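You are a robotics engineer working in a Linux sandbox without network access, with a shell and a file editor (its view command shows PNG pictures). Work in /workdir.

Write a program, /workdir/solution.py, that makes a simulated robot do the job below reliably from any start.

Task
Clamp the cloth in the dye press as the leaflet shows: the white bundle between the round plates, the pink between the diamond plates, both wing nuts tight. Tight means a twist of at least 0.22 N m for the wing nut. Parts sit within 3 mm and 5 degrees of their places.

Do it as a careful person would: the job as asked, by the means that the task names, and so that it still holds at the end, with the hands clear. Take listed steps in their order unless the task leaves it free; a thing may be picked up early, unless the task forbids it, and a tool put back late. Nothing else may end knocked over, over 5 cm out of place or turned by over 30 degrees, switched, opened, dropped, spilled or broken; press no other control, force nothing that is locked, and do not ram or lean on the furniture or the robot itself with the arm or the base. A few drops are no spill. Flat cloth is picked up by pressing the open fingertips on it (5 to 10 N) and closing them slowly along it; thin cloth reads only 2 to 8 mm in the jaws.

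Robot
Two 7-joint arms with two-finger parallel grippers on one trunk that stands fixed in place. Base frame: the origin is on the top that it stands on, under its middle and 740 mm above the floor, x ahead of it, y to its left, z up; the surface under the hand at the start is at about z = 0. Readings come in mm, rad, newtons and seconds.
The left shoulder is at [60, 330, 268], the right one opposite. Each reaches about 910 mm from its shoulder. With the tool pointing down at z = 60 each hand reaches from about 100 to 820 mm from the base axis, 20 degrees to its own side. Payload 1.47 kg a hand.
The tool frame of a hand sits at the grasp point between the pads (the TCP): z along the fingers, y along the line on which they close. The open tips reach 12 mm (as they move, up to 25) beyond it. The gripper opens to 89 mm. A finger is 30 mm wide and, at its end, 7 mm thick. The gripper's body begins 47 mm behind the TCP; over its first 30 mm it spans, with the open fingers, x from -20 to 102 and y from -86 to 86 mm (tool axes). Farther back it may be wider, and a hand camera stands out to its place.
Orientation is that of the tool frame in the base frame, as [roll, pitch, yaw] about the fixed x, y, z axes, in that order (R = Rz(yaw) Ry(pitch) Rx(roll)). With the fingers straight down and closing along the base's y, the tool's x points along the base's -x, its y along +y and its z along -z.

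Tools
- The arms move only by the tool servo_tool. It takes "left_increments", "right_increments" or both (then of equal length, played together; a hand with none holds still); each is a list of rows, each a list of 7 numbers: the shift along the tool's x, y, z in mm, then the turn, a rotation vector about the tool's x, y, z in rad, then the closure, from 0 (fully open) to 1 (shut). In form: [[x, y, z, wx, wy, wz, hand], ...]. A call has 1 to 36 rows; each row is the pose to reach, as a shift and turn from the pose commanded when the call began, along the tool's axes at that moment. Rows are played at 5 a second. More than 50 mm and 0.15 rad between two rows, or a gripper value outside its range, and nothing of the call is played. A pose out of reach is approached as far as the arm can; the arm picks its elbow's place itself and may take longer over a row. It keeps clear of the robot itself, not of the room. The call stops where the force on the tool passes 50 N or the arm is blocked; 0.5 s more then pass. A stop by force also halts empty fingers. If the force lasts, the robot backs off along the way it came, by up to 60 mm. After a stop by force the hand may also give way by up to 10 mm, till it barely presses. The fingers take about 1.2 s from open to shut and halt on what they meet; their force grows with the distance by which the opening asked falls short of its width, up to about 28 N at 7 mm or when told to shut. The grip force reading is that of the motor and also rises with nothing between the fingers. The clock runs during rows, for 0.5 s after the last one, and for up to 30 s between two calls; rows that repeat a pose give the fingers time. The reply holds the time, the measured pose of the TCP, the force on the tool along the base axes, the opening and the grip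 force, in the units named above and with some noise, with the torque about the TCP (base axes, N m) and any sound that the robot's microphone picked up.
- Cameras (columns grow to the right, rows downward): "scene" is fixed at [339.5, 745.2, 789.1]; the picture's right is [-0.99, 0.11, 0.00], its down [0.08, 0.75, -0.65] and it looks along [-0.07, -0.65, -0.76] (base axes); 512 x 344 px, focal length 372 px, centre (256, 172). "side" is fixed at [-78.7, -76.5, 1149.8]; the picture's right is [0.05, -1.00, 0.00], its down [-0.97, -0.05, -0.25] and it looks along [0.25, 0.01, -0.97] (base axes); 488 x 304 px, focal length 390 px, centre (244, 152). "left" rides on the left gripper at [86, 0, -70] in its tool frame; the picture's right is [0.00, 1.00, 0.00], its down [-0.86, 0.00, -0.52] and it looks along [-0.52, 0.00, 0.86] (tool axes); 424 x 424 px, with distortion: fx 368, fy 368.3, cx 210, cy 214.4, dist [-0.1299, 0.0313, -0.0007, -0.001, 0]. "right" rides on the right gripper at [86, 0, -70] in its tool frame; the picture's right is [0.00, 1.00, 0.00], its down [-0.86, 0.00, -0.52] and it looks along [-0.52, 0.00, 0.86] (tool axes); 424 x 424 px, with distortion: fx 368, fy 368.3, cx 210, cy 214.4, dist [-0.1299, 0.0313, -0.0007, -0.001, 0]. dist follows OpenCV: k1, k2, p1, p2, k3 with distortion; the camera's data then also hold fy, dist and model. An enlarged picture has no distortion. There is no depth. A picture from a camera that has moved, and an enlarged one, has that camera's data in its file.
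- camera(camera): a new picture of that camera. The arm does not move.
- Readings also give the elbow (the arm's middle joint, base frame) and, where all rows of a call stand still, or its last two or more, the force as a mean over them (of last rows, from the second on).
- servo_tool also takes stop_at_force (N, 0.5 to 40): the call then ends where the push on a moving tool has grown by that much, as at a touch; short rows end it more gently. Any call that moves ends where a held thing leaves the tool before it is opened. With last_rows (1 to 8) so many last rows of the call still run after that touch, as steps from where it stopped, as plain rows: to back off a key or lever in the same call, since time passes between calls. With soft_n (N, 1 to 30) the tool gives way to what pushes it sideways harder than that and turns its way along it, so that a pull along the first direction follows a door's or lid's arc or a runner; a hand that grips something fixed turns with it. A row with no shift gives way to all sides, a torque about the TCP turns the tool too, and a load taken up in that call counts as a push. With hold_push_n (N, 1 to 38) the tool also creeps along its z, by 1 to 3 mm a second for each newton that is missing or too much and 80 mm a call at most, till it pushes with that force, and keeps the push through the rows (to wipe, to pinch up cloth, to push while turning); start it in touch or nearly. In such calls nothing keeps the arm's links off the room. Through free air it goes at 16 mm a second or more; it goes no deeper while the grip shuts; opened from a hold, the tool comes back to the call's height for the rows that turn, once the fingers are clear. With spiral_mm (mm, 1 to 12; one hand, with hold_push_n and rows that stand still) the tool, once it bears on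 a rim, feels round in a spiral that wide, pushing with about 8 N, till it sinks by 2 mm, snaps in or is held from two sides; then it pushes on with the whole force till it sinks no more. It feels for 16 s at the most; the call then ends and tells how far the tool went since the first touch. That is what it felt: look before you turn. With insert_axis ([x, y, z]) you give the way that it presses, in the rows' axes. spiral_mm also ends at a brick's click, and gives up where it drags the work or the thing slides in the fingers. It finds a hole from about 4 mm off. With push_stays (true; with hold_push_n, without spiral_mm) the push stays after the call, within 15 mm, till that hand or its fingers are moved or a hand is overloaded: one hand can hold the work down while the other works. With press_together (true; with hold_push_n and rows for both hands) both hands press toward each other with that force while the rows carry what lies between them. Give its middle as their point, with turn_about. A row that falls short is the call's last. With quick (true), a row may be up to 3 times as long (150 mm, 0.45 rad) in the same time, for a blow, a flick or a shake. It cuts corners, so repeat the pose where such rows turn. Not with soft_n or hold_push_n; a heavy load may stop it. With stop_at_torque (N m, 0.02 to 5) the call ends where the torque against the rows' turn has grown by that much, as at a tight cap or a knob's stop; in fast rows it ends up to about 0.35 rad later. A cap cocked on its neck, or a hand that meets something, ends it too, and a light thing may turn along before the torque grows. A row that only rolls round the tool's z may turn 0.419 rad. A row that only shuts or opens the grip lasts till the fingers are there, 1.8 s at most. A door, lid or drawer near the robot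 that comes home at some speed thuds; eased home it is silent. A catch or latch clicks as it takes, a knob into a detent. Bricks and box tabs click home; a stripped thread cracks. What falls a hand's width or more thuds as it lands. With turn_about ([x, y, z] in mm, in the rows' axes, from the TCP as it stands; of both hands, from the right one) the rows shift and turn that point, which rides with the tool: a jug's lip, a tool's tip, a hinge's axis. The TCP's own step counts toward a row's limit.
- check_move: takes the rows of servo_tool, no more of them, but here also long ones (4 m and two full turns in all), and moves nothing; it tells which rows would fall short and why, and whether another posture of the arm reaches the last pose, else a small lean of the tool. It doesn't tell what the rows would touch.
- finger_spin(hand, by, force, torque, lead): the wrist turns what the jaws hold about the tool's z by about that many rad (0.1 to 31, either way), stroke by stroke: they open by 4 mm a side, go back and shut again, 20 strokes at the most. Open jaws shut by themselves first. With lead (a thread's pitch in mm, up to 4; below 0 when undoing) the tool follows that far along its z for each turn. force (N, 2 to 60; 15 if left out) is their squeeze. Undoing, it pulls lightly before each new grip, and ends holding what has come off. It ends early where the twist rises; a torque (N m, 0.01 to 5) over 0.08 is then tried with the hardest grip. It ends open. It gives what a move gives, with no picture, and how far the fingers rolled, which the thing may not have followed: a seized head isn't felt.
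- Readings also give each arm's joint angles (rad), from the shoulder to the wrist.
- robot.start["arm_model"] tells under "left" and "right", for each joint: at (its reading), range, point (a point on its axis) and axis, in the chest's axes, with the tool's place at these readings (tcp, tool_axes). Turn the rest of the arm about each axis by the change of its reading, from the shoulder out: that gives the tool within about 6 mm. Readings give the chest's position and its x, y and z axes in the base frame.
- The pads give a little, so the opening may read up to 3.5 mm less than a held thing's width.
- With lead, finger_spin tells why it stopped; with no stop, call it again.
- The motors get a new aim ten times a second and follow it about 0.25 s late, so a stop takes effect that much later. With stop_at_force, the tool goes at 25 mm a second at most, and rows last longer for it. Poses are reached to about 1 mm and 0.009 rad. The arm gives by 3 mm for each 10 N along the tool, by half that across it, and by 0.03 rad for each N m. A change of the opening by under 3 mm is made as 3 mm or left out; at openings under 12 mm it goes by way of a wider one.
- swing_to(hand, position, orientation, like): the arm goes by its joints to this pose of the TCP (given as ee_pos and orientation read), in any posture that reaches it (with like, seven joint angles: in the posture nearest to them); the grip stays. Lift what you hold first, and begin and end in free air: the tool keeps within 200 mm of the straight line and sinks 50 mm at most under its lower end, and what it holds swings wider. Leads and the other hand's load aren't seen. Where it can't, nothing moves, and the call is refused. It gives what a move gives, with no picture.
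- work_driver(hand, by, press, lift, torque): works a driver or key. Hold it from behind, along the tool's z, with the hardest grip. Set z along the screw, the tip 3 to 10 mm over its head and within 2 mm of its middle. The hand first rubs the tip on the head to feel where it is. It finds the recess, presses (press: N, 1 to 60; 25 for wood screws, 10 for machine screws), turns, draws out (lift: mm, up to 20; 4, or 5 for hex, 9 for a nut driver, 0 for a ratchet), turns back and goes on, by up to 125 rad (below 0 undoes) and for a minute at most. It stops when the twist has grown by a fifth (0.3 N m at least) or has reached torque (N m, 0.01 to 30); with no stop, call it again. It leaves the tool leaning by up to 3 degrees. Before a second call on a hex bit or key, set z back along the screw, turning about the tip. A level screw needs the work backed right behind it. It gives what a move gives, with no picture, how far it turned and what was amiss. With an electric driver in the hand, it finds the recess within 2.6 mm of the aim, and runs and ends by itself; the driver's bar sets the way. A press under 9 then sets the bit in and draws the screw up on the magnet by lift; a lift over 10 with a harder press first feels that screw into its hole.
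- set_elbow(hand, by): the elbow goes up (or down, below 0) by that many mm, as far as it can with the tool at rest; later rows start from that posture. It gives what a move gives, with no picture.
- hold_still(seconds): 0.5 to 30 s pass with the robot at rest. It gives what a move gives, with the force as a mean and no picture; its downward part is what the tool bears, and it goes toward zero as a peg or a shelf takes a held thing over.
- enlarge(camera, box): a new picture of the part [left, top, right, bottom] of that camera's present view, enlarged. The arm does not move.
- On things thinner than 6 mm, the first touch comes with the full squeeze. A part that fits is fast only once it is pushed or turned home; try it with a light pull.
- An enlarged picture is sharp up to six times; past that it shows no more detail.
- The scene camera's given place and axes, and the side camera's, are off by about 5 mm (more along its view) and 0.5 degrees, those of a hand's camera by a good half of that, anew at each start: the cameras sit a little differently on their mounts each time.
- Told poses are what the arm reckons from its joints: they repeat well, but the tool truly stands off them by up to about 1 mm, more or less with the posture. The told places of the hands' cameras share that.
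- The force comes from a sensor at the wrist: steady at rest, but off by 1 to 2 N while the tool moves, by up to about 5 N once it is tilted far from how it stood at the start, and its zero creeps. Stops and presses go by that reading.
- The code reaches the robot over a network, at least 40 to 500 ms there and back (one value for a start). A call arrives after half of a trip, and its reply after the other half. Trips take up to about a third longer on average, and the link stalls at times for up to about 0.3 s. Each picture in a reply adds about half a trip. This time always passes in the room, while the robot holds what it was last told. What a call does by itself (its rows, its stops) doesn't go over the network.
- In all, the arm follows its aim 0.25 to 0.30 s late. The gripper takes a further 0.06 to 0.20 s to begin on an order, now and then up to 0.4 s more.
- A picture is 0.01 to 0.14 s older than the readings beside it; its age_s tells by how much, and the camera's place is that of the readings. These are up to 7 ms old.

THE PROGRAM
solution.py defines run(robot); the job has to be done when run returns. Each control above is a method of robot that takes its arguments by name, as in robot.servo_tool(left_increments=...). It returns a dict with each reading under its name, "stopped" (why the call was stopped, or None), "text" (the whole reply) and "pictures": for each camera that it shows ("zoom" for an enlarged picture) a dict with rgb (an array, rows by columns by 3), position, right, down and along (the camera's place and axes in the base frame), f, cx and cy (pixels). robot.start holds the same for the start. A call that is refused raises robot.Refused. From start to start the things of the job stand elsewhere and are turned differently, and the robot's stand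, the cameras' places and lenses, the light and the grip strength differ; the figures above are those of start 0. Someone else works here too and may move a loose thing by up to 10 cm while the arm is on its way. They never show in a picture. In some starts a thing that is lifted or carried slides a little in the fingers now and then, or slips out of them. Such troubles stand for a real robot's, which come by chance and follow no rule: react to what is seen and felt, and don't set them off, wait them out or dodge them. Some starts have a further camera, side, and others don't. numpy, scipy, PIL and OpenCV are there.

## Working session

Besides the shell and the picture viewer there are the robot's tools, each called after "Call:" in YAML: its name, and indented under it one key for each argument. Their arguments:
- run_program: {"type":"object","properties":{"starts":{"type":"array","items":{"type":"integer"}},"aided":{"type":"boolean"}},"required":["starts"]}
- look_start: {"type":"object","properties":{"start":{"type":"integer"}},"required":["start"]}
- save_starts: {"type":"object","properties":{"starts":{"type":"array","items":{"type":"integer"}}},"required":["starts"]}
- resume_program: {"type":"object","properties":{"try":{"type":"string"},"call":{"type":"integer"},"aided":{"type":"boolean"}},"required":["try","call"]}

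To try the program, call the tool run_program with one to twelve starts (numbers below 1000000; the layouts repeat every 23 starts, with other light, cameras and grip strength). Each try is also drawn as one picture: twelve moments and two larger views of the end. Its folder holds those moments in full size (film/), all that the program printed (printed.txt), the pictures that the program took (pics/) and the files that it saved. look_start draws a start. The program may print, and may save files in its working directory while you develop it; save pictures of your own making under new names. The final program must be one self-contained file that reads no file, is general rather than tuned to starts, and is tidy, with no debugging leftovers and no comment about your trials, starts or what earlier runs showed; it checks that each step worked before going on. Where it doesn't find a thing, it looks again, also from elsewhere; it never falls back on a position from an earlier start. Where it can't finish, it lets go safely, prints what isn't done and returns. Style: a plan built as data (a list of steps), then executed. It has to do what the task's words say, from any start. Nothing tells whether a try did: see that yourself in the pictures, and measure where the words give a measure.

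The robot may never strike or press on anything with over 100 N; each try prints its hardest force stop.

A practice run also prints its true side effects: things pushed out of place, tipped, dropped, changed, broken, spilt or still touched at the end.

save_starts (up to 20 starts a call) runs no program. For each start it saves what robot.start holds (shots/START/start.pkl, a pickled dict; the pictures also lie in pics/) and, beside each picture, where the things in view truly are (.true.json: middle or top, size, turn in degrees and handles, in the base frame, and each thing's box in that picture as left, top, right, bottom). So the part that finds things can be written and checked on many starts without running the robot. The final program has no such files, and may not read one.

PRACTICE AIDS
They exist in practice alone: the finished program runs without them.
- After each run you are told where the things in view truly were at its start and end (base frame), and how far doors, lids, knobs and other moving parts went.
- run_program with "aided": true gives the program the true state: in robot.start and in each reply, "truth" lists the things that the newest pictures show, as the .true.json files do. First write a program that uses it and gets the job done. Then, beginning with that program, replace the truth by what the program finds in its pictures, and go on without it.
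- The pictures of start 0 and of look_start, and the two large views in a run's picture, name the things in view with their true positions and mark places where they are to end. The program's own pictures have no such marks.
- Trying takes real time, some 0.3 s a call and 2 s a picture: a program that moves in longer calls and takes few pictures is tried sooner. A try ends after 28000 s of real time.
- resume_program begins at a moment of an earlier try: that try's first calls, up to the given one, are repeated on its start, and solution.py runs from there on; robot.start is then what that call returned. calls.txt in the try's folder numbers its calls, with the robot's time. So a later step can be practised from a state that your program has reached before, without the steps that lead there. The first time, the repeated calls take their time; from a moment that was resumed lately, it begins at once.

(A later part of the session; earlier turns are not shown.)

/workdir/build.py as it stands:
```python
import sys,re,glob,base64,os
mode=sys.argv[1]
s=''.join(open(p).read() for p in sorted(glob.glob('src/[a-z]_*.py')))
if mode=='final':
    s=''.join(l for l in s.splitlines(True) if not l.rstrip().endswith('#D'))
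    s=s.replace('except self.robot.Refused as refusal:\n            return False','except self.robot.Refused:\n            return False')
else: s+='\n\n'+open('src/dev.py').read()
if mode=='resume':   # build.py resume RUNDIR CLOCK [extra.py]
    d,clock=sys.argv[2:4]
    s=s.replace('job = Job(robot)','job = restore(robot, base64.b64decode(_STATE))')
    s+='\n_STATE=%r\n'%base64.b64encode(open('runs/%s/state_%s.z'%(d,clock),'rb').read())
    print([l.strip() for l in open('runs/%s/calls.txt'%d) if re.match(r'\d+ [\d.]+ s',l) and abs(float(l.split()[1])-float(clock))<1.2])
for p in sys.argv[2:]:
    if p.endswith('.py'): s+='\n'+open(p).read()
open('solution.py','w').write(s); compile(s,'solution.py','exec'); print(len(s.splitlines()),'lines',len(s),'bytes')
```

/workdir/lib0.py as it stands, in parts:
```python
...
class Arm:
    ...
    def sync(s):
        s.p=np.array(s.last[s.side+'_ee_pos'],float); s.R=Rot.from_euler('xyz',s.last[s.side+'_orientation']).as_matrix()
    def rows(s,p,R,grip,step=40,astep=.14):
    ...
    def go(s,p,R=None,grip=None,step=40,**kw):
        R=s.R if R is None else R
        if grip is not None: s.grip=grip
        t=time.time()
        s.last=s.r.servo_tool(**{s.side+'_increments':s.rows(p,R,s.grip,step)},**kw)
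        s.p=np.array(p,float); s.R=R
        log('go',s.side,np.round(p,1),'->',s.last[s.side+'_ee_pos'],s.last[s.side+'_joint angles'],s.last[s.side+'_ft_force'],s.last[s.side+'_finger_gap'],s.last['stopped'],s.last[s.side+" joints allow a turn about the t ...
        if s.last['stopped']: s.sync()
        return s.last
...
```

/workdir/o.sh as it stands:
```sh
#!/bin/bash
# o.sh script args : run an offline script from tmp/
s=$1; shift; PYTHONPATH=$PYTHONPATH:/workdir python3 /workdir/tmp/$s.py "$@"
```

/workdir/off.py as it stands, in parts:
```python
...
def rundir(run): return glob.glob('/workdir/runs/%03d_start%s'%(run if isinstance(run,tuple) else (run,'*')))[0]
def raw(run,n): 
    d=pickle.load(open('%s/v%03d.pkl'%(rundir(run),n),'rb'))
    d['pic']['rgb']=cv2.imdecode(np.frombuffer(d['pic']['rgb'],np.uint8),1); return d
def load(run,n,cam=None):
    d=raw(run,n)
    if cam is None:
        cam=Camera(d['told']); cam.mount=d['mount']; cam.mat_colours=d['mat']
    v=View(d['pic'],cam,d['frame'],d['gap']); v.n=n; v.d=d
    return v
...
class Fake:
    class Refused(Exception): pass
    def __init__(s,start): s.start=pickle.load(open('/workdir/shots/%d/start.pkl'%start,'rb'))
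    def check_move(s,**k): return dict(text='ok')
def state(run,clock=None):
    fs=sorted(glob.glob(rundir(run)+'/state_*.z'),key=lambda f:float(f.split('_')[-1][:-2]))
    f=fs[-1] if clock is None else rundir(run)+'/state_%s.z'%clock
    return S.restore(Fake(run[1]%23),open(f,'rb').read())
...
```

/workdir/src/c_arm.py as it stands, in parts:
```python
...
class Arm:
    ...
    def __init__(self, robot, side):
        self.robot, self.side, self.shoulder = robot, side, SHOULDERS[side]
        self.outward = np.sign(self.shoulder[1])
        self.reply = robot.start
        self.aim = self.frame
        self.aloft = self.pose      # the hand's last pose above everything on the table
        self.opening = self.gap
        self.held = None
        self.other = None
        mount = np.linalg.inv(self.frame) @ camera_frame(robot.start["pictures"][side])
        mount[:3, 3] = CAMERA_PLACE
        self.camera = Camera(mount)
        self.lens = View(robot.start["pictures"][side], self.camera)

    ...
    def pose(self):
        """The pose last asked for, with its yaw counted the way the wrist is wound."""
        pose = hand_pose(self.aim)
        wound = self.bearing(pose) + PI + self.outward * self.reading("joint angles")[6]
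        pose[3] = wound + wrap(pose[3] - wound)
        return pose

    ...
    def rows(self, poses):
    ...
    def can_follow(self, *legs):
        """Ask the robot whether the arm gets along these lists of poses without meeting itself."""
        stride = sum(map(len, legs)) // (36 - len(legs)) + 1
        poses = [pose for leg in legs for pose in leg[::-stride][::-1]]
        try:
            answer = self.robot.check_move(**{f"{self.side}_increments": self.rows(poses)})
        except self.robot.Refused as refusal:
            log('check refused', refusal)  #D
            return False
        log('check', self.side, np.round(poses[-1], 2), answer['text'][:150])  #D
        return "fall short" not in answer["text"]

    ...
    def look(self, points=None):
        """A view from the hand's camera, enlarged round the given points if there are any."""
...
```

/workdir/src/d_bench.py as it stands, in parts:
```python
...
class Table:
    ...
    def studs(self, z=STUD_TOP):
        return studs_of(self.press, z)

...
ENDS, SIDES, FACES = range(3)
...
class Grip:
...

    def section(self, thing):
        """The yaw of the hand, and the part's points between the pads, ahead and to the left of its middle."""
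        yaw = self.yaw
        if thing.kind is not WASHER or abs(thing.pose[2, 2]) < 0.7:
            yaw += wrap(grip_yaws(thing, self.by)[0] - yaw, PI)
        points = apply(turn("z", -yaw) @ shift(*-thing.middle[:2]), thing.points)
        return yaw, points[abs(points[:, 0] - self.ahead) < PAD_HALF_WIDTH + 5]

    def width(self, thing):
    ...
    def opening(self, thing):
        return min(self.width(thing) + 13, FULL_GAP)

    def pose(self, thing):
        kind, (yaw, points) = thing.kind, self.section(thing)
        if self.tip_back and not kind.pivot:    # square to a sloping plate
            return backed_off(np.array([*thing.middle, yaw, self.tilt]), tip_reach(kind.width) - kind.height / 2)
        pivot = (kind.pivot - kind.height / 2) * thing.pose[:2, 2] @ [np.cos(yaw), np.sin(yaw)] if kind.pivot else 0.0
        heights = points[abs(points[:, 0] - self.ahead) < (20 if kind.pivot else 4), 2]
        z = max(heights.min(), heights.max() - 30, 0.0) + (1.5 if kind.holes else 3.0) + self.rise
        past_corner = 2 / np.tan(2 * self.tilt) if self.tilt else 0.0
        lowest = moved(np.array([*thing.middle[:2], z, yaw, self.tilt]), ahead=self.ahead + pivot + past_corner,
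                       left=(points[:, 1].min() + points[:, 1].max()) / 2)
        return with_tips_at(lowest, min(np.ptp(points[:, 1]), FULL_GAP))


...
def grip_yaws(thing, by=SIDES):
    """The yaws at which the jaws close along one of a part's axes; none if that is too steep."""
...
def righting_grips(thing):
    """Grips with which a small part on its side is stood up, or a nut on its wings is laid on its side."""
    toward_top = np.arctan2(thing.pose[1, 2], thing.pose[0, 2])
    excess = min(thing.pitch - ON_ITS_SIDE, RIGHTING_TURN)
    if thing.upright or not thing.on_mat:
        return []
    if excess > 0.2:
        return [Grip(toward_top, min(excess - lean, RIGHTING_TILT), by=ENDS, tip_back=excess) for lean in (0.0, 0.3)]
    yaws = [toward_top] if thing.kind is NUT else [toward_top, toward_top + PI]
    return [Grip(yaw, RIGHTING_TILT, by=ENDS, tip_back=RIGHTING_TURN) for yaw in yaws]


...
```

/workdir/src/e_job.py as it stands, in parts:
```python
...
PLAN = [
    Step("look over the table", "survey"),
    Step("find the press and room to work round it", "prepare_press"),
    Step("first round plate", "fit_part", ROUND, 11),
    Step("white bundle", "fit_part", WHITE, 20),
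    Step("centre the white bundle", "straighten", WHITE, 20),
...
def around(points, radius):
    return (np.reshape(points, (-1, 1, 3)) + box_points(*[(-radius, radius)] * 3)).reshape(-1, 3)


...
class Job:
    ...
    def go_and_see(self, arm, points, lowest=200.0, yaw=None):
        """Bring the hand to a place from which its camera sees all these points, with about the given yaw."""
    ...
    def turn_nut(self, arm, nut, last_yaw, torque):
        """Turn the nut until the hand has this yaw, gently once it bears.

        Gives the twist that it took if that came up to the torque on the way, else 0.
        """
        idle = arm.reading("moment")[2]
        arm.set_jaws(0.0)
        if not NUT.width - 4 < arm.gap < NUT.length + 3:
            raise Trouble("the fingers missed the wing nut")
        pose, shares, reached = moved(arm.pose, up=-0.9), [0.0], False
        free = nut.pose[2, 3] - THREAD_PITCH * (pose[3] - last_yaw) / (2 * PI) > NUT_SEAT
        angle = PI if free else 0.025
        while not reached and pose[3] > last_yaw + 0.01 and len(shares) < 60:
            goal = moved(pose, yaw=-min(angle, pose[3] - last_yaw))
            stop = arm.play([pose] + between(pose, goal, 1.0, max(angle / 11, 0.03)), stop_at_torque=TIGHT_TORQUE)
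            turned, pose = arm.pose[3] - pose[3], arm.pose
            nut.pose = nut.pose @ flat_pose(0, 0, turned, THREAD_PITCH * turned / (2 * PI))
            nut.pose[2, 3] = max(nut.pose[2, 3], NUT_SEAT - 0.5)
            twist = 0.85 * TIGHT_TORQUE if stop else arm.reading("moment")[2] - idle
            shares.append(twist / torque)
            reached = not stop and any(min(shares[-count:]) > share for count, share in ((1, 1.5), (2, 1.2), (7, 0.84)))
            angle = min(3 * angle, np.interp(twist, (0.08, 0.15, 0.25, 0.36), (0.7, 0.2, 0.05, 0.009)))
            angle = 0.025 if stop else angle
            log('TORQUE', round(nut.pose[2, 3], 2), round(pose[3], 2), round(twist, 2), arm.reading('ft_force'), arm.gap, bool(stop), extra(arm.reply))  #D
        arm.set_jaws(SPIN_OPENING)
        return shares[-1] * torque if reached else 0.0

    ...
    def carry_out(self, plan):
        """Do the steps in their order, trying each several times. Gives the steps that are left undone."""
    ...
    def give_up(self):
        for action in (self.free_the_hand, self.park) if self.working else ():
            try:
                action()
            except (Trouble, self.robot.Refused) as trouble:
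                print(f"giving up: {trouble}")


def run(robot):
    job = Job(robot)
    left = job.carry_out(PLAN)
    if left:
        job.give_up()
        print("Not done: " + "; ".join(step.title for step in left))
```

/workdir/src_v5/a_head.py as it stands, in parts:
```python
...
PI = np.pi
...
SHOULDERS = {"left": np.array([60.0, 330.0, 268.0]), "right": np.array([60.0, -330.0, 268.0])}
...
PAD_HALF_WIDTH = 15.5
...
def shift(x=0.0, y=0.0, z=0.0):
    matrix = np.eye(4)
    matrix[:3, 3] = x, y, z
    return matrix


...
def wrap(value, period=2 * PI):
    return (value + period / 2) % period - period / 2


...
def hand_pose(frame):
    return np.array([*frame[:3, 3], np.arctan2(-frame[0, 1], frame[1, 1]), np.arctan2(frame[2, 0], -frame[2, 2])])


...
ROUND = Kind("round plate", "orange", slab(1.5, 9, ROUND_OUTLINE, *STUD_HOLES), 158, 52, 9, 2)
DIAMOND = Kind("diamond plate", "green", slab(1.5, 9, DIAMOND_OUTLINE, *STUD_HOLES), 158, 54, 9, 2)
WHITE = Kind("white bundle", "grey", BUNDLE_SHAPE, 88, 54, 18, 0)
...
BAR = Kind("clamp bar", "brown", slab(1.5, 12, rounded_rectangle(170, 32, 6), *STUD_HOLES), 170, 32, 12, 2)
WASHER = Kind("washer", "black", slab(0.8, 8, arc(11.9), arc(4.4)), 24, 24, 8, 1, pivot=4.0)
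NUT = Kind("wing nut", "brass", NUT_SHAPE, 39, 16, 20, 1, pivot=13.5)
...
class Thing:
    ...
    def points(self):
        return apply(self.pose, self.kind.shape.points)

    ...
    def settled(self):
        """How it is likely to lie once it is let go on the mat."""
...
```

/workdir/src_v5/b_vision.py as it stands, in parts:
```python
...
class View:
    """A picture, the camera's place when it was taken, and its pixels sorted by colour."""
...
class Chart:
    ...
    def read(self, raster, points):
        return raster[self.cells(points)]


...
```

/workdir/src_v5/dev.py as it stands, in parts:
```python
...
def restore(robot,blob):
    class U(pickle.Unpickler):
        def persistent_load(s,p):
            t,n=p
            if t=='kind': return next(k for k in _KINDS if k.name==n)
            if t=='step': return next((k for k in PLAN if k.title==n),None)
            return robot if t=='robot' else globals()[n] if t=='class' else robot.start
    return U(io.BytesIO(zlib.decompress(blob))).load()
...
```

Call:
resume_program:
  try: "036_start103"
  call: 682
  aided: true

```text
start 103: the program ran to its end; ended at 1111 s after 25 calls; force stops 0; side effects: none; picture: runs/037_start103/film.png
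truly, at the start (base frame, mm): dye press base middle [159.0, 69.0, 59.0], turned 7.0 degrees; round plate middle [173.0, 260.0, 5.0], turned -68.0 degrees; white cloth bundle middle [262.0, 434.0, 9.0], turned -177.0 degrees; round plate middle [288.0, 304.0, 5.0], turned -97.0 degrees; diamond plate middle [138.0, -120.0, 5.0], turned -128.0 degrees; pink cloth bundle middle [248.0, -334.0, 9.0], turned 162.0 degrees; diamond plate middle [300.0, -133.0, 5.0], turned -95.0 degrees; clamp bar middle [420.0, 165.0, 6.0], turned 96.0 degrees; thick washer middle [389.0, 336.0, 4.0], turned -54.0 degrees; thick washer middle [367.0, -99.0, 4.0], turned 74.0 degrees; wing nut middle [329.0, 110.0, 10.0], turned 22.0 degrees; wing nut middle [370.0, 7.0, 10.0], turned 22.0 degrees; leaflet middle [583.0, 44.0, 133.0], turned -94.0 degrees; sealed dye tub middle [515.0, -280.0, 42.0], turned -74.0 degrees; sealed dye tub middle [515.0, 480.0, 42.0], turned -101.0 degrees; sealed dye tub middle [355.0, -450.0, 42.0], turned -83.0 degrees
truly, at the end (base frame, mm): dye press base middle [158.0, 70.0, 59.0], turned 7.0 degrees; round plate middle [158.0, 70.0, 42.0], turned 7.0 degrees; white cloth bundle middle [158.0, 69.0, 29.0], turned -173.0 degrees; round plate middle [158.0, 70.0, 16.0], turned -173.0 degrees; diamond plate middle [159.0, 70.0, 78.0], turned -173.0 degrees; pink cloth bundle middle [159.0, 69.0, 65.0], turned -173.0 degrees; diamond plate middle [159.0, 69.0, 51.0], turned 7.0 degrees; clamp bar middle [158.0, 71.0, 89.0], turned -173.0 degrees; thick washer middle [226.0, 79.0, 99.0], turned -112.0 degrees; thick washer middle [91.0, 62.0, 99.0], turned 28.0 degrees; wing nut middle [91.0, 62.0, 113.0], turned -50.0 degrees; wing nut middle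 [226.0, 78.0, 113.0], turned -133.0 degrees; sealed dye tub middle [355.0, 650.0, 42.0], turned -110.0 degrees
tighten the first wing nut: tight at 0.44 N m
```

```bash
cd /workdir; grep "TORQUE\|INPLACE" runs/037_start103/log.txt | cut -c1-260; grep "  play" runs/037_start103/log.txt | tail -12 | cut -c1-150
```

```text
INPLACE put on the first wing nut [-0.22  0.06 -7.46] -52.7 1.42
INPLACE put on the second wing nut [ 0.46 -0.55 -7.5 ] 41.9 1.54
INPLACE put on the first wing nut [ 0.11  0.01 -7.46] -52.5 1.42
TORQUE 102.53 5.46 0.12 [-0.6 -2.   2. ] 16.0 False [('dye pres', [158.0, 70.0, 59.0], 7.0), ('wing nut', [91.0, 62.0, 113.0], -46.0), ('wing nut', [226.0, 78.0, 113.0], -133.0)]
TORQUE 102.52 5.38 0.1 [-0.7 -1.9  2. ] 16.0 False [('dye pres', [158.0, 70.0, 59.0], 7.0), ('wing nut', [91.0, 62.0, 113.0], -46.0), ('wing nut', [226.0, 78.0, 113.0], -133.0)]
TORQUE 102.5 5.16 -0.04 [-0.3 -0.6 -0.5] 15.2 False [('dye pres', [158.0, 70.0, 59.0], 7.0), ('wing nut', [91.0, 62.0, 113.0], -46.0), ('wing nut', [226.0, 78.0, 113.0], -133.0)]
TORQUE 102.5 5.11 0.28 [-0.7 -0.1 -0.6] 15.2 True [('dye pres', [158.0, 70.0, 59.0], 7.0), ('wing nut', [91.0, 62.0, 113.0], -49.0), ('wing nut', [226.0, 78.0, 113.0], -133.0)]
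TORQUE 102.5 5.09 0.12 [-0.3 -1.9  0.2] 15.2 False [('dye pres', [158.0, 70.0, 59.0], 7.0), ('wing nut', [91.0, 62.0, 113.0], -49.0), ('wing nut', [226.0, 78.0, 113.0], -133.0)]
TORQUE 102.5 5.06 0.28 [-0.2 -2.1  0.3] 15.2 True [('dye pres', [158.0, 70.0, 59.0], 7.0), ('wing nut', [91.0, 62.0, 113.0], -49.0), ('wing nut', [226.0, 78.0, 113.0], -133.0)]
TORQUE 102.5 5.04 0.45 [ 0.3 -1.7  0. ] 15.2 False [('dye pres', [158.0, 70.0, 59.0], 7.0), ('wing nut', [91.0, 62.0, 113.0], -50.0), ('wing nut', [226.0, 78.0, 113.0], -133.0)]
TORQUE 102.5 5.03 0.44 [ 0.2 -1.8 -0.2] 15.2 False [('dye pres', [158.0, 70.0, 59.0], 7.0), ('wing nut', [91.0, 62.0, 113.0], -50.0), ('wing nut', [226.0, 78.0, 113.0], -133.0)]
  play r 1093.2 1 [ 90.66  62.72 131.12   5.48  -0.  ] err [-0.4  0.3 -0.3] F [-0.3 -0.6 -0.5] M [ 0.08 -0.05  0.01] gap 52.4 q [ 0.5  0.1  0.8 -0.9] 
  play r 1095.0 1 [ 90.66  62.72 131.12   5.48  -0.  ] err [-0.3  0.2 -0.3] F [-0.3 -0.8 -0.6] M [ 0.1  -0.04  0.03] gap 16.0 q [ 0.5  0.1  0.8 -0.9] 
  play r 1096.2 2 [ 90.66  62.72 130.22   5.46  -0.  ] err [-0.3  0.3  0.6] F [-0.6 -2.   2. ] M [ 0.12 -0.08  0.13] gap 16.0 q [ 0.5  0.1  0.8 -0.9] 
  play r 1097.9 4 [ 90.66  62.72 130.22   5.38  -0.  ] err [-0.4  0.5  0.5] F [-0.7 -1.9  2. ] M [ 0.1  -0.03  0.11] gap 16.0 q [ 0.5  0.1  0.8 -0.8] 
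  play r 1100.5 9 [ 90.66  62.72 130.22   5.16  -0.  ] err [0.2 0.2 0.5] F [-0.3 -0.6 -0.5] M [ 0.09 -0.1  -0.03] gap 15.2 q [ 0.5  0.1  0.8 -0.6] E 5
  play r 1102.0 12 [ 90.66  62.72 130.22   4.48  -0.  ] err [0.2 0.1 0.5] F [-0.7 -0.1 -0.6] M [ 0.11 -0.06 -0.26] gap 15.2 q [ 0.5  0.1  0.8 -0.5] E 
  play r 1103.2 2 [ 90.9   62.8  130.7    5.09   0.  ] err [ 0.  -0.1  0. ] F [-0.3 -1.9  0.2] M [ 0.16 -0.06  0.13] gap 15.2 q [ 0.5  0.1  0.8 -0.5] 
  play r 1104.8 4 [ 90.9   62.8  130.7    5.01   0.  ] err [ 0.1 -0.1  0. ] F [-0.2 -2.1  0.3] M [ 0.19 -0.01  0.04] gap 15.2 q [ 0.5  0.1  0.8 -0.5] 
  play r 1106.0 2 [ 91.    62.7  130.7    5.04   0.  ] err [0. 0. 0.] F [ 0.3 -1.7  0. ] M [ 0.08 -0.15  0.46] gap 15.2 q [ 0.5  0.1  0.8 -0.5] E 564.
  play r 1107.4 2 [ 91.    62.7  130.7    5.03  -0.  ] err [0. 0. 0.] F [ 0.2 -1.8 -0.2] M [ 0.16 -0.03  0.45] gap 15.2 q [ 0.5  0.1  0.8 -0.5] E 564.
  play r 1109.0 1 [ 91.    62.7  130.7    5.03  -0.  ] err [-0.1  0.   0. ] F [-0.5 -1.2 -0.6] M [ 0.17 -0.06  0.01] gap 52.4 q [ 0.5  0.1  0.8 -0.5] 
  play r 1110.7 4 [ 91.    62.7  168.     5.03  -0.  ] err [ 0.  -0.3 -0.3] F [-0.4 -1.  -0.6] M [ 0.13 -0.06  0.  ] gap 52.4 q [ 0.5  0.1  0.9 -0.5] 
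```

```bash
cd /workdir && cat > tmp/e1.py <<'EOF'
s=open('src/e_job.py').read()
s=s.replace("((1, 1.5), (2, 1.2), (7, 0.84))","((1, 1.5), (2, 1.2), (9, 0.84))")
s=s.replace("return shares[-1] * torque if reached else 0.0","return max(shares) * torque if reached else 0.0")
s=s.replace("Gives the twist that it took if that came up to the torque on the way, else 0.","Gives the greatest twist that it took if that came up to the torque on the way, else 0.")
open('src/e_job.py','w').write(s)
EOF
python3 tmp/e1.py; python3 build.py dev; cat > tmp/fuzz.py <<'EOF'
from off import *
import traceback, collections, warnings
warnings.simplefilter('error')
S.log=lambda *a:None
rng=np.random.default_rng(1); errs=collections.Counter(); n=0
for kind in (ROUND,DIAMOND,WHITE,BAR,WASHER,NUT):
    for i in range(250):
        a=rng.uniform(-PI,PI,3); a[:2]*=rng.uniform(0,1,2)**2
        if i%5==0: a[:2]=rng.choice([0,PI/2,PI,-PI/2],2)
        p=shift(250,50,0); p[:3,:3]=Rotation.from_euler('xyz',a).as_matrix()
        t=Thing(kind,p); t.pose[2,3]-=t.points[:,2].min()-rng.choice([0,0,11,40])
        for f in (fitting_grips,righting_grips,levelling_grips,shifting_grips):
            try:
                for g in f(t):
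                    n+=1; q=g.pose(t); g.opening(t); assert np.isfinite(q).all()
                t.settled()
            except Exception as e:
                errs[kind.name,f.__name__,traceback.format_exc().strip().splitlines()[-1][:90]]+=1
print(n); [print(k,v) for k,v in errs.items()]
EOF
OMP_NUM_THREADS=1 ./o.sh fuzz
```

```text
2313 lines 118998 bytes
137193
('round plate', 'shifting_grips', 'ValueError: zero-size array to reduction operation minimum which has no identity') 45
('diamond plate', 'shifting_grips', 'ValueError: zero-size array to reduction operation minimum which has no identity') 32
('white bundle', 'shifting_grips', 'ValueError: zero-size array to reduction operation minimum which has no identity') 29
('clamp bar', 'shifting_grips', 'ValueError: zero-size array to reduction operation minimum which has no identity') 51
('wing nut', 'righting_grips', 'IndexError: list index out of range') 31
```

```bash
cd /workdir && cat > tmp/e1.py <<'EOF'
s=open('src/d_bench.py').read()
s=s.replace('''    def section(self, thing):
''','''    def section(self, thing, reach=PAD_HALF_WIDTH + 5):
''')
s=s.replace('''        return yaw, points[abs(points[:, 0] - self.ahead) < PAD_HALF_WIDTH + 5]
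''','''        away = abs(points[:, 0] - self.ahead)
        return yaw, points[away < max(reach, away.min() + 2)]
''')
s=s.replace('''        heights = points[abs(points[:, 0] - self.ahead) < (20 if kind.pivot else 4), 2]
''','''        heights = self.section(thing, 20 if kind.pivot else 4)[1][:, 2]
''')
s=s.replace('''    if thing.upright or not thing.on_mat:
        return []
    if excess''','''    if thing.upright or not thing.on_mat or not len(grip_yaws(thing, ENDS)):
        return []
    if excess''')
open('src/d_bench.py','w').write(s)
EOF
python3 tmp/e1.py; python3 build.py dev; OMP_NUM_THREADS=1 ./o.sh fuzz; cat tmp/dry.py; sed -n 440,543p src/b_vision.py
```

```text
2314 lines 119071 bytes
160437
from off import *
import json,sys,time
from multiprocessing import Pool
K={'round plate':ROUND,'diamond plate':DIAMOND,'white cloth bundle':WHITE,'pink cloth bundle':PINK,'clamp bar':BAR,'thick washer':WASHER,'wing nut':NUT}
def dry(s):
    out=[]
    S.log=lambda *a: out.append(' '.join(str(x) for x in a).replace('\n','')) if a[0] in('AWKWARD','TOW') else None
    T={}
    for k in (s,s+23):
        for f in glob.glob('/workdir/shots/%d/pics/*.true.json'%k):
            for t in json.load(open(f))['things']: T[t['name']+str(np.round(np.array(t['centre'])/8))]=t
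    class J(Job):
        def measure_press(j,arm): j.go_and_see(arm,around(j.table.studs(),7))
        def park(j,step=None): pass
        def travel(j,arm,goal): j.goal=goal
        def can_visit(j,a,*v): return all(min(distance(p,a.other.shoulder),distance(moved(p,ahead=-86),a.other.shoulder)+35,distance(a.wrist(p)[0],a.other.shoulder))>205 for l in v for p in l)
        def let_go(j,a): pass
        def drag(j,th): out.append("DRAG %s"%np.round(th.middle)+str((th.upright,th.on_mat,len(j.ranked_grips([th],shifting_grips,dict.fromkeys(j.arms,0))),np.round(grip_yaws(th),2)))); return False
        def handy_places(j,*a):
            for p in Job.handy_places(j,*a): out.append("{%s %s}"%(a[0].side[0],np.round(p[[0,1,3]],1))); yield p
        def withdraw(j,a): pass
        def pick(j,arm,thing,grip):
            p=grip.pose(thing); j.table.forget(thing); arm.held=Thing(thing.kind,np.linalg.inv(hand_frame(p))@thing.pose)
            out.append('%s:%s%s(%.1f)'%(arm.side[0],thing.kind.name[:5],'/%.2f'%grip.tilt if grip.tilt else '',max(arm.strain(q) for q in approach_to(p)))); return True
        def set_down(j,arm,place):
            j.table.loose.append(Thing(arm.held.kind,hand_frame(place)@arm.held.pose).settled()); arm.held=None; out.append('>mat')
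        def sliding_hold(j,ways,kind):
            j.path=getattr(j,'paths',{}).get(id(ways)); return Job.sliding_hold(j,ways,kind)
        def tows(j,r,p):
            j.T=Job.tows(j,r,p); j.paths={id(w):p for w,p,_ in j.T}; return j.T
        def slide(j,hold,kind):
            a,p,q=hold
            out.append('SLIDE %s %s %.1f by %s'%(kind.name,a.side,max(a.strain(p),a.strain(q)),np.round(q-p,2)[[0,1,3]]))
            j.table.press=j.path[-1] if kind is STUD else hand_frame(q)@np.linalg.inv(hand_frame(p))@j.table.press
    j=J(Fake(s)); t=j.table; t.bare[:]=1
    for a in j.arms: a.follow=lambda p:None; a.untwist=lambda:None
    for x in T.values():
        c=x['centre']; yaw=np.radians(x['yaw'])
        if x['name'] in K:
            k=K[x['name']]; p=turn('z',yaw)@(toppled(k) if x['tilt']>45 else np.eye(4))
            th=Thing(k,shift(*(c-Thing(k,p).middle)[:2])@p)
            if all(distance(o.middle,th.middle)>10 for o in t.loose): t.loose.append(th)
        elif 'base' in x['name']: t.press=t.home=flat_pose(*c[:2],yaw)
        elif 'leaflet' in x['name']: t.leaflet=flat_pose(*c[:2],yaw+PI/2)@shift(-95)
        else: t.bare[np.linalg.norm(t.chart.xy-c[:2],axis=2)<42]=0
    t0=time.process_time(); n=len(t.loose)
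    try:
        j.prepare_press(None); out.append('%.0fs'%(time.process_time()-t0))
        for step in PLAN:
            if step.action=='fit_part':
                arm=j.fetch(step); se=j.seatings(arm,step,arm.held.pose,t.relief(press=False)); out.append('>%.1f'%se[0][0] if se else '>NOSEAT')
                t.stacked[step]=Thing(step.kind,step.seat); arm.held=None
        j.return_press(None)
    except Exception as e: out.append('FAIL %r'%e); out.append(str([(x['name'],x['centre'],x['yaw']) for x in T.values() if x['name'][:4] in ('leaf',step.kind.name[:4])])); show(t.relief(),box=(-100,640,-600,600),name='r%d.png'%s,k=3)
    return '%d [%d] '%(s,n)+' '.join(out).replace('(0.0)','').replace(' >','>')
with Pool(2) as p:
    for r in p.imap(dry,[int(a) for a in sys.argv[1:]] or range(23)): print(r)
            things += self.refined(unrolled, (10, 10, 10, 0.1, 0.1, 0.1), 8.0)
        things = [thing for thing in things if self.could_lie(thing, floor)]
        best = max(things, key=lambda thing: thing.score + 0.08 * thing.on_mat, default=None)
        for t in sorted(things, key=lambda t: -t.score)[:3] + [best] * bool(best): log('  hunt', t.kind.name, np.round(t.middle, 1), np.round(Rotation.from_matrix(t.pose[:3, :3]).as_euler('xyz', degrees=True)), round(t.score, 2), bool(t.on_mat))  #D
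        for view in self.views * bool(best): draw(view, 'hunt', best.points)  #D
        if best is None or best.score < 0.45:
            return None
        return Thing(self.kind, best.settled().pose, best.score) if best.on_mat and best.upright else best


def match_curves(view, curves, search):
    """The level shift, up to search, that lays curves best on the picture's edges, and how well (up to 1)."""
    points = np.vstack([(curve[1:] + curve[:-1]) / 2 for curve in curves])
    along = np.vstack([np.diff(view.project(curve), axis=0) for curve in curves])
    normals = along[:, ::-1] * [1, -1] / np.linalg.norm(along, axis=1, keepdims=True)
    scale = view.pixels_per_mm(points[0])
    offset = np.zeros(3)
    for radius, step, blur in ((search, 0.3, max(0.2 * scale, 0.5)), (0.5, 0.05, 0.4)):
        image = cv2.GaussianBlur(view.rgb, (0, 0), blur)
        offsets = offset + box_points((-radius, radius), (-radius, radius), (0, 0), step)
        pixels = view.project(points + offsets[:, None])
        gx, gy = (sample(cv2.Sobel(image, -1, *order, scale=1 / 8), pixels) for order in ((1, 0), (0, 1)))
        across = np.linalg.norm(gx * normals[:, :1] + gy * normals[:, 1:], axis=2)
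        total = np.sqrt((gx ** 2 + gy ** 2).sum(2))
        scores = ((across / (total + 1e-3)) ** 4 * total / (total + 5)).mean(1)
        offset = offsets[np.argmax(scores)]
    log('stud', np.round(offset, 2), round(scores.max(), 2)); draw(view, 'stud', points + offset)  #D
    return offset, scores.max() * (view.shows(points + offset).mean() > 0.9)


def ring(pose, radius, z, start=0.0, end=360.0):
    return apply(pose, np.insert(arc(radius, start, end), 2, z, axis=1))


def find_stud(view, expected, search):
    """The place of a stud's tip near the expected one, by the edges of its end and sides, or None."""
    toward = view.frame[:2, 3] - expected[:2]
    facing = flat_pose(expected[0], expected[1], np.arctan2(toward[1], toward[0]), STUD_TOP)
    curves = [ring(facing, 3.0, 0.0), ring(facing, 4.0, -1.0, 90, 270)]
    curves += [apply(facing, np.linspace((0, side, -1), (0, side, -14), 14)) for side in (-4, 4)]
    offset, score = match_curves(view, curves, search)
    return facing[:3, 3] + offset if score > 0.36 else None


def washer_shows(view, seat):
    """Whether a washer lies at this pose on the bar: its rim is an edge, and its top is less brown than the bar."""
    _, edge = match_curves(view, [ring(seat, WASHER.width / 2, WASHER.height)], 1.0)
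    top = np.vstack([ring(seat, radius, WASHER.height) for radius in (7, 9, 10.5)])
    bar = apply(seat, box_points((-30, -22), (-10, 10), (0, 0), 3))
    top, bar = (np.median(sample(view.warmth, view.project(points)[None])) for points in (top, bar))
    log('WASHER', round(edge, 2), round(top, 2), round(bar, 2))  #D
    return edge + 0.05 > np.clip(top / max(bar, 0.1), 0.35, 0.8)


def centred_on_edges(view, kind, pose, search):
    """A box-like part's pose, shifted so that all its visible edges match, whatever the colours beside them."""
    points = apply(pose, kind.shape.points)
    along = kind.shape.tangents @ pose[:3, :3].T
    facing = (np.cross(along, pose[:3, 2]) * (view.frame[:3, 3] - points)).sum(1) > 25
    visible = (facing | (kind.shape.points[:, 2] > kind.height / 2)) & view.shows(points)
    offset, _ = match_curves(view, np.stack([points - along, points + along], 1)[visible], search)
    return shift(*offset) @ pose


def centred_on_ends(view, kind, pose):
    """A bundle's pose, shifted lengthwise to where its ends hide the warmer plate under it."""
    camera = apply(np.linalg.inv(pose), view.frame[:3, 3])
    heights, steps, found = kind.shape.points[:, 2], np.linspace(-4, 4, 81), []
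    for end in (-kind.length / 2, kind.length / 2):
        z = heights.min() if camera[0] / end > 1 else heights.max()
        edge = box_points((end, end), (-20, 20), (z, z), 1.0)
        if not view.shows(apply(pose, edge)).all():
            return pose
        warmth = sample(view.warmth, view.project(apply(pose, edge + steps[:, None, None] * [1, 0, 0]))).mean(1)
        found.append(steps[np.argmax(end * ndimage.gaussian_filter1d(warmth, 5, order=1, mode="nearest"))])
    return pose @ shift(np.mean(found))


def centred_on_hole(view, kind, pose):
    """A plate's or the bar's pose, shifted so that the rim of its hole nearer the camera matches."""
    hole = min((pose @ shift(x) for x in (-STUD_OFFSET, STUD_OFFSET)), key=lambda at: distance(at[:3, 3], view.frame[:3, 3]))
    offset, score = match_curves(view, [ring(hole, 4.95, kind.height)], 2.5)
    return shift(*offset) @ pose if score > 0.5 else pose


def find_leaflet(chart, bare):
    """The pose of the middle of the leaflet's front edge, from where the mat is seen to be bare."""
    depth, width, _ = LEAFLET_SIZE
    stencil = Chart(chart.cell, (-280, -280), (281, 281))
    found = []
    for yaw in np.radians(np.arange(-30, 31, 1.5)):
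        x, y, _ = np.moveaxis(apply(turn("z", -yaw), stencil.points(0.0)), 2, 0)
        inside = (x > 0) & (x < 0.6 * depth) & (abs(y) < width / 2)
        rim = inside & ((x < 16) | (abs(y) > width / 2 - 16))
        ring = (x > -16) & (x < 0.3 * depth) & (abs(y) < width / 2 + 16) & ~inside
        kernel = ring / ring.sum() - rim / rim.sum() - inside / inside.sum()
        scores = cv2.filter2D(bare.astype(np.float32), -1, kernel.astype(np.float32))
        scores[(chart.xy[..., 0] < 250) | (chart.xy[..., 0] > 620)] = -1
        best = np.unravel_index(np.argmax(scores), scores.shape)
        found.append((scores[best], *chart.xy[best], yaw))
    log('leaflet', np.round(max(found), 2))  #D
    return flat_pose(*max(found)[1:])
```

```bash
cd /workdir && cat > tmp/monkey.py <<'EOF'
from off import *
import traceback, collections, time, io, contextlib, copy
from multiprocessing import Pool
S.log=lambda *a:None; S.draw=lambda *a:None; S.checkpoint=lambda j:None
def _keep(arm,pic,view): view.n=0
S.keep=_keep
class P:
    dump=staticmethod(lambda *a:None); Unpickler=pickle.Unpickler
S.pickle=P
class Enough(BaseException): pass
class Stub:
    class Refused(Exception): pass
    def __init__(s,run,seed):
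        s.rng=np.random.default_rng(seed); s.run=run; s.t0=time.process_time()
        s.start=pickle.load(open('/workdir/shots/%d/start.pkl'%(run[1]%23),'rb'))
        s.r=dict(s.start); s.n=len(glob.glob(rundir(run)+'/v???.pkl')); s.p=s.rng.choice([0,.03,.15]); s.calls=0
    def frame(s,side):
        f=shift(*s.r[side+'_ee_pos']); f[:3,:3]=Rotation.from_euler('xyz',s.r[side+'_orientation']).as_matrix(); return f
    def put(s,side,f,turned=0):
        s.r[side+'_ee_pos']=f[:3,3].tolist(); s.r[side+'_orientation']=Rotation.from_matrix(f[:3,:3]).as_euler('xyz').tolist()
        p=hand_pose(f); sh=SHOULDERS[side]; q=list(s.r[side+'_joint angles']); q[6]=np.sign(sh[1])*wrap(p[3]-PI-np.arctan2(p[1]-sh[1],p[0]-sh[0])); s.r[side+'_joint angles']=q
    def out(s,stop=None):
        s.calls+=1
        if time.process_time()-s.t0>50: raise Enough()
        s.r=dict(s.r,stopped=stop,text='',clock=s.r['clock']+1); return s.r
    def servo_tool(s,**k):
        s.r=dict(s.r); stop=None
        for side in SHOULDERS:
            if (rows:=k.get(side+'_increments')):
                assert np.isfinite(rows).all() and 0<len(rows)<=36
                i=len(rows)-1
                if s.rng.random()<s.p: i=s.rng.integers(len(rows)); stop='force'
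                c=shift(*rows[i][:3]); c[:3,:3]=Rotation.from_rotvec(rows[i][3:6]).as_matrix()
                s.put(side,s.frame(side)@c)
                ask=(1-rows[i][6])*88.9; g=s.r[side+'_finger_gap']
                if ask>g or len(rows)>1 and s.ask.get(side,-1)!=ask: g=ask
                elif s.ask.get(side)!=ask: g=max(ask,g-13) if s.rng.random()>s.p else ask
                s.ask[side]=ask; s.r[side+'_finger_gap']=g
        return s.out(stop)
    ask={}
    def hold_still(s,**k): return s.out()
    def set_elbow(s,**k): return s.out()
    def swing_to(s,hand,position,orientation,like):
        if s.rng.random()<s.p: raise s.Refused('no')
        s.r=dict(s.r); f=shift(*position); f[:3,:3]=Rotation.from_euler('xyz',orientation).as_matrix(); s.put(hand,f); return s.out()
    def check_move(s,**k): s.out(); return dict(text='fall short' if s.rng.random()<2*s.p else 'ok')
    def pic(s):
        p=raw(s.run,int(s.rng.integers(1,s.n+1)))['pic']
        u=s.rng.random()
        if u<.1: p['rgb']=0*p['rgb']
        elif u<.2: p['rgb']=0*p['rgb']+np.uint8([90,120,150])
        return p
    def camera(s,camera):
        if camera not in SHOULDERS: return dict(pictures={camera:s.start['pictures'][camera]})
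        while 'dist' not in (p:=s.pic()): pass
        return dict(pictures={camera:p})
    def enlarge(s,camera,box): return dict(pictures=dict(zoom=s.pic()))
def one(seed):
    rng=np.random.default_rng(seed); run=(36,int(rng.choice([92,99,100,101,102,103,104,105,106,107,108,109])))
    f=rng.choice(glob.glob(rundir(run)+'/state_*.z')); robot=Stub(run,seed); robot.ask={}
    job=S.restore(robot,open(f,'rb').read())
    for a in job.arms: a.reply=robot.start; a.aim=a.frame; a.opening=a.gap; a.held=None; a.lens=View(robot.start['pictures'][a.side],a.camera)
    mode=seed%3
    if mode and job.table.press is not None:
        job.measure_press=lambda arm:(job.go_and_see(arm,around(job.table.studs(),7)),arm.look())[1]
        job.recognise=lambda v,t:0.9
        for t in job.table.loose:
            if mode==2:
                a=rng.uniform(-PI,PI,3); a[:2]*=rng.uniform(0,1,2)**2
                t.pose=shift(*job.table.press[:2,3]+rng.normal(0,rng.choice([40,150]),2)); t.pose[:3,:3]=Rotation.from_euler('xyz',a).as_matrix(); t.pose[2,3]-=t.points[:,2].min()-rng.choice([0,0,11,40])
    o=io.StringIO()
    try:
        with contextlib.redirect_stdout(o):
            left=job.carry_out(PLAN)
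            if left: job.give_up()
        return 'gave up' if left else 'done'
    except Enough: return 'time'
    except Exception: return 'seed %d '%seed+' / '.join(l.strip() for l in traceback.format_exc().splitlines()[-9:] if '^^' not in l and '~~' not in l)[-520:]
with Pool(2) as p:
    c=collections.Counter(p.imap_unordered(one,range(int(sys.argv[1]),int(sys.argv[2]))))
for k,v in c.items(): print(v,k)
EOF
nproc; time OMP_NUM_THREADS=1 timeout 570 ./o.sh monkey 0 30
```

```text
2
real	9m30.010s
user	0m0.005s
sys	0m0.000s
```

```bash
cd /workdir && pkill -f monkey; python3 - <<'EOF'
s=open('tmp/monkey.py').read()
s=s[:s.index('with Pool(2)')]+'''
def timed(seed):
    t=time.time(); r=one(seed); return '%d %s (%.0fs)'%(seed,r,time.time()-t)
cv2.setNumThreads(0)
for seed in range(int(sys.argv[1]),int(sys.argv[2])): print(timed(seed),flush=True)
'''
s=s.replace(">50: raise Enough",">30: raise Enough")
open('tmp/monkey.py','w').write(s)
EOF
(OMP_NUM_THREADS=1 timeout 550 ./o.sh monkey 0 30 > tmp/mk1.txt 2>&1 &); OMP_NUM_THREADS=1 timeout 550 ./o.sh monkey 30 60 > tmp/mk2.txt 2>&1; cat tmp/mk1.txt tmp/mk2.txt | cut -c1-600
```

```text
0 time (36s)
1 time (38s)
2 time (31s)
3 time (38s)
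4 gave up (24s)
5 gave up (30s)
6 time (30s)
7 time (30s)
8 time (34s)
9 time (30s)
10 time (30s)
11 time (33s)
12 time (33s)
13 time (36s)
14 gave up (28s)
15 time (31s)
16 time (31s)
30 gave up (24s)
31 time (30s)
32 gave up (18s)
33 time (33s)
34 gave up (16s)
35 gave up (23s)
36 time (30s)
37 gave up (30s)
38 time (31s)
39 time (34s)
40 done (0s)
41 time (31s)
42 gave up (1s)
43 time (35s)
44 gave up (25s)
45 gave up (17s)
46 time (30s)
47 gave up (1s)
48 time (31s)
49 gave up (10s)
50 gave up (26s)
51 gave up (9s)
52 time (30s)
53 time (32s)
```

```bash
cd /workdir && (OMP_NUM_THREADS=1 timeout 1100 ./o.sh monkey 100 200 > tmp/mk1.txt 2>&1 &); (OMP_NUM_THREADS=1 timeout 1100 ./o.sh monkey 200 300 > tmp/mk2.txt 2>&1 &); sleep 15; python3 build.py final; cat > tmp/lint.py <<'EOF'
import ast,re,collections,builtins
src=open('/workdir/solution.py').read(); tree=ast.parse(src)
words=collections.Counter(re.findall(r'[A-Za-z_]\w*',src))
uses=collections.Counter([n.id for n in ast.walk(tree) if isinstance(n,ast.Name) and isinstance(n.ctx,ast.Load)]+[n.attr for n in ast.walk(tree) if isinstance(n,ast.Attribute) and isinstance(n.ctx,ast.Load)]+[n.value for n in ast.walk(tree) if isinstance(n,ast.Constant) and isinstance(n.value,str)])
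defined=set(dir(builtins))
for n in ast.walk(tree):
    names=[]
    if isinstance(n,(ast.FunctionDef,ast.ClassDef)): names=[n.name]
    elif isinstance(n,(ast.Import,ast.ImportFrom)): names=[a.asname or a.name for a in n.names]
    elif isinstance(n,ast.Name) and isinstance(n.ctx,ast.Store): names=[n.id]
    elif isinstance(n,ast.Attribute) and isinstance(n.ctx,ast.Store): names=[n.attr]
    elif isinstance(n,ast.arg): names=[n.arg]
    elif isinstance(n,ast.ExceptHandler) and n.name: names=[n.name]
    defined|=set(names)
    for x in names:
        if not uses[x] and x not in('_','run','__init__'): print('unused',x,n.lineno)
for n in ast.walk(tree):
    if isinstance(n,ast.Name) and n.id not in defined: print('undefined',n.id,n.lineno)
    if isinstance(n,ast.FunctionDef):
        loads={m.id for m in ast.walk(n) if isinstance(m,ast.Name) and isinstance(m.ctx,ast.Load)}
        for x in {m.id for m in ast.walk(n) if isinstance(m,ast.Name) and isinstance(m.ctx,ast.Store)}|{a.arg for a in n.args.args}:
            if x not in loads and x not in('_',): print('unused local',n.name,x)
print([i+1 for i,l in enumerate(src.splitlines()) if len(l)>124], max(map(len,src.splitlines())))
EOF
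python3 tmp/lint.py; grep -n "log(\|draw(\|keep(\|pickle\|time\.\|open(\|imwrite\|truth\|#D" solution.py | grep -v "np.log"; grep -n -i "trial\|start [0-9]\|earlier run\|layout" solution.py; grep -n "print(" solution.py
```

```text
2233 lines 112014 bytes
unused local park step
unused local cost self
unused local survey step
unused local prepare_press step
unused local return_press step
unused local recognise self
unused local withdraw self
unused local let_go self
unused local tip_over self
unused local lower self
unused local sits_well self
unused local turn_nut self
[636, 770] 126
1663:        self.withdraw(arm)
1826:                self.withdraw(arm)
1905:    def withdraw(self, arm):
1928:        self.withdraw(arm)
2029:                return self.withdraw(arm)
2167:                return self.withdraw(arm)
2179:        self.withdraw(arm)
517:    def footprint(self, shape, pose):
548:        inside = stencil.footprint(kind.shape, turn("z", yaw))
1160:            footprint = chart.footprint(thing.kind.shape, thing.pose)
1169:        kept_free = sum(chart.footprint(BASE.shape, pose) for pose in self.kept_free)
2165:                print(f"{step.title}: tight at {twist:.2f} N m")
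2214:                print(f"{step.title}: {trouble}")
2225:                print(f"giving up: {trouble}")
2233:        print("Not done: " + "; ".join(step.title for step in left))
```

```bash
sleep 570; cd /workdir; cat tmp/mk1.txt tmp/mk2.txt | awk '{print $2}' | sort | uniq -c; grep -h seed tmp/mk?.txt | cut -c1-600
```

```text
     21 gave
     30 time
```

```bash
sleep 500; cd /workdir; cat tmp/mk1.txt tmp/mk2.txt | awk '{print $2}' | sort | uniq -c; grep -h seed tmp/mk?.txt | cut -c1-600
```

```text
      3 done
     28 gave
     50 time
```

```bash
cd /workdir; pkill -f tmp/monkey; python3 build.py dev; OMP_NUM_THREADS=1 timeout 560 ./o.sh dry > tmp/dry.txt; wc -l tmp/dry.txt; grep "FAIL\|DRAG\|NOSEAT" tmp/dry.txt | cut -c1-300; python3 build.py final; rm -rf src_v6; cp -r src src_v6; cp solution.py tmp/final_v6.py; md5sum solution.py
```

```text
2314 lines 119071 bytes
23 tmp/dry.txt
2233 lines 112014 bytes
a76501e39fa1be37c8648ff853dff01c  solution.py
```

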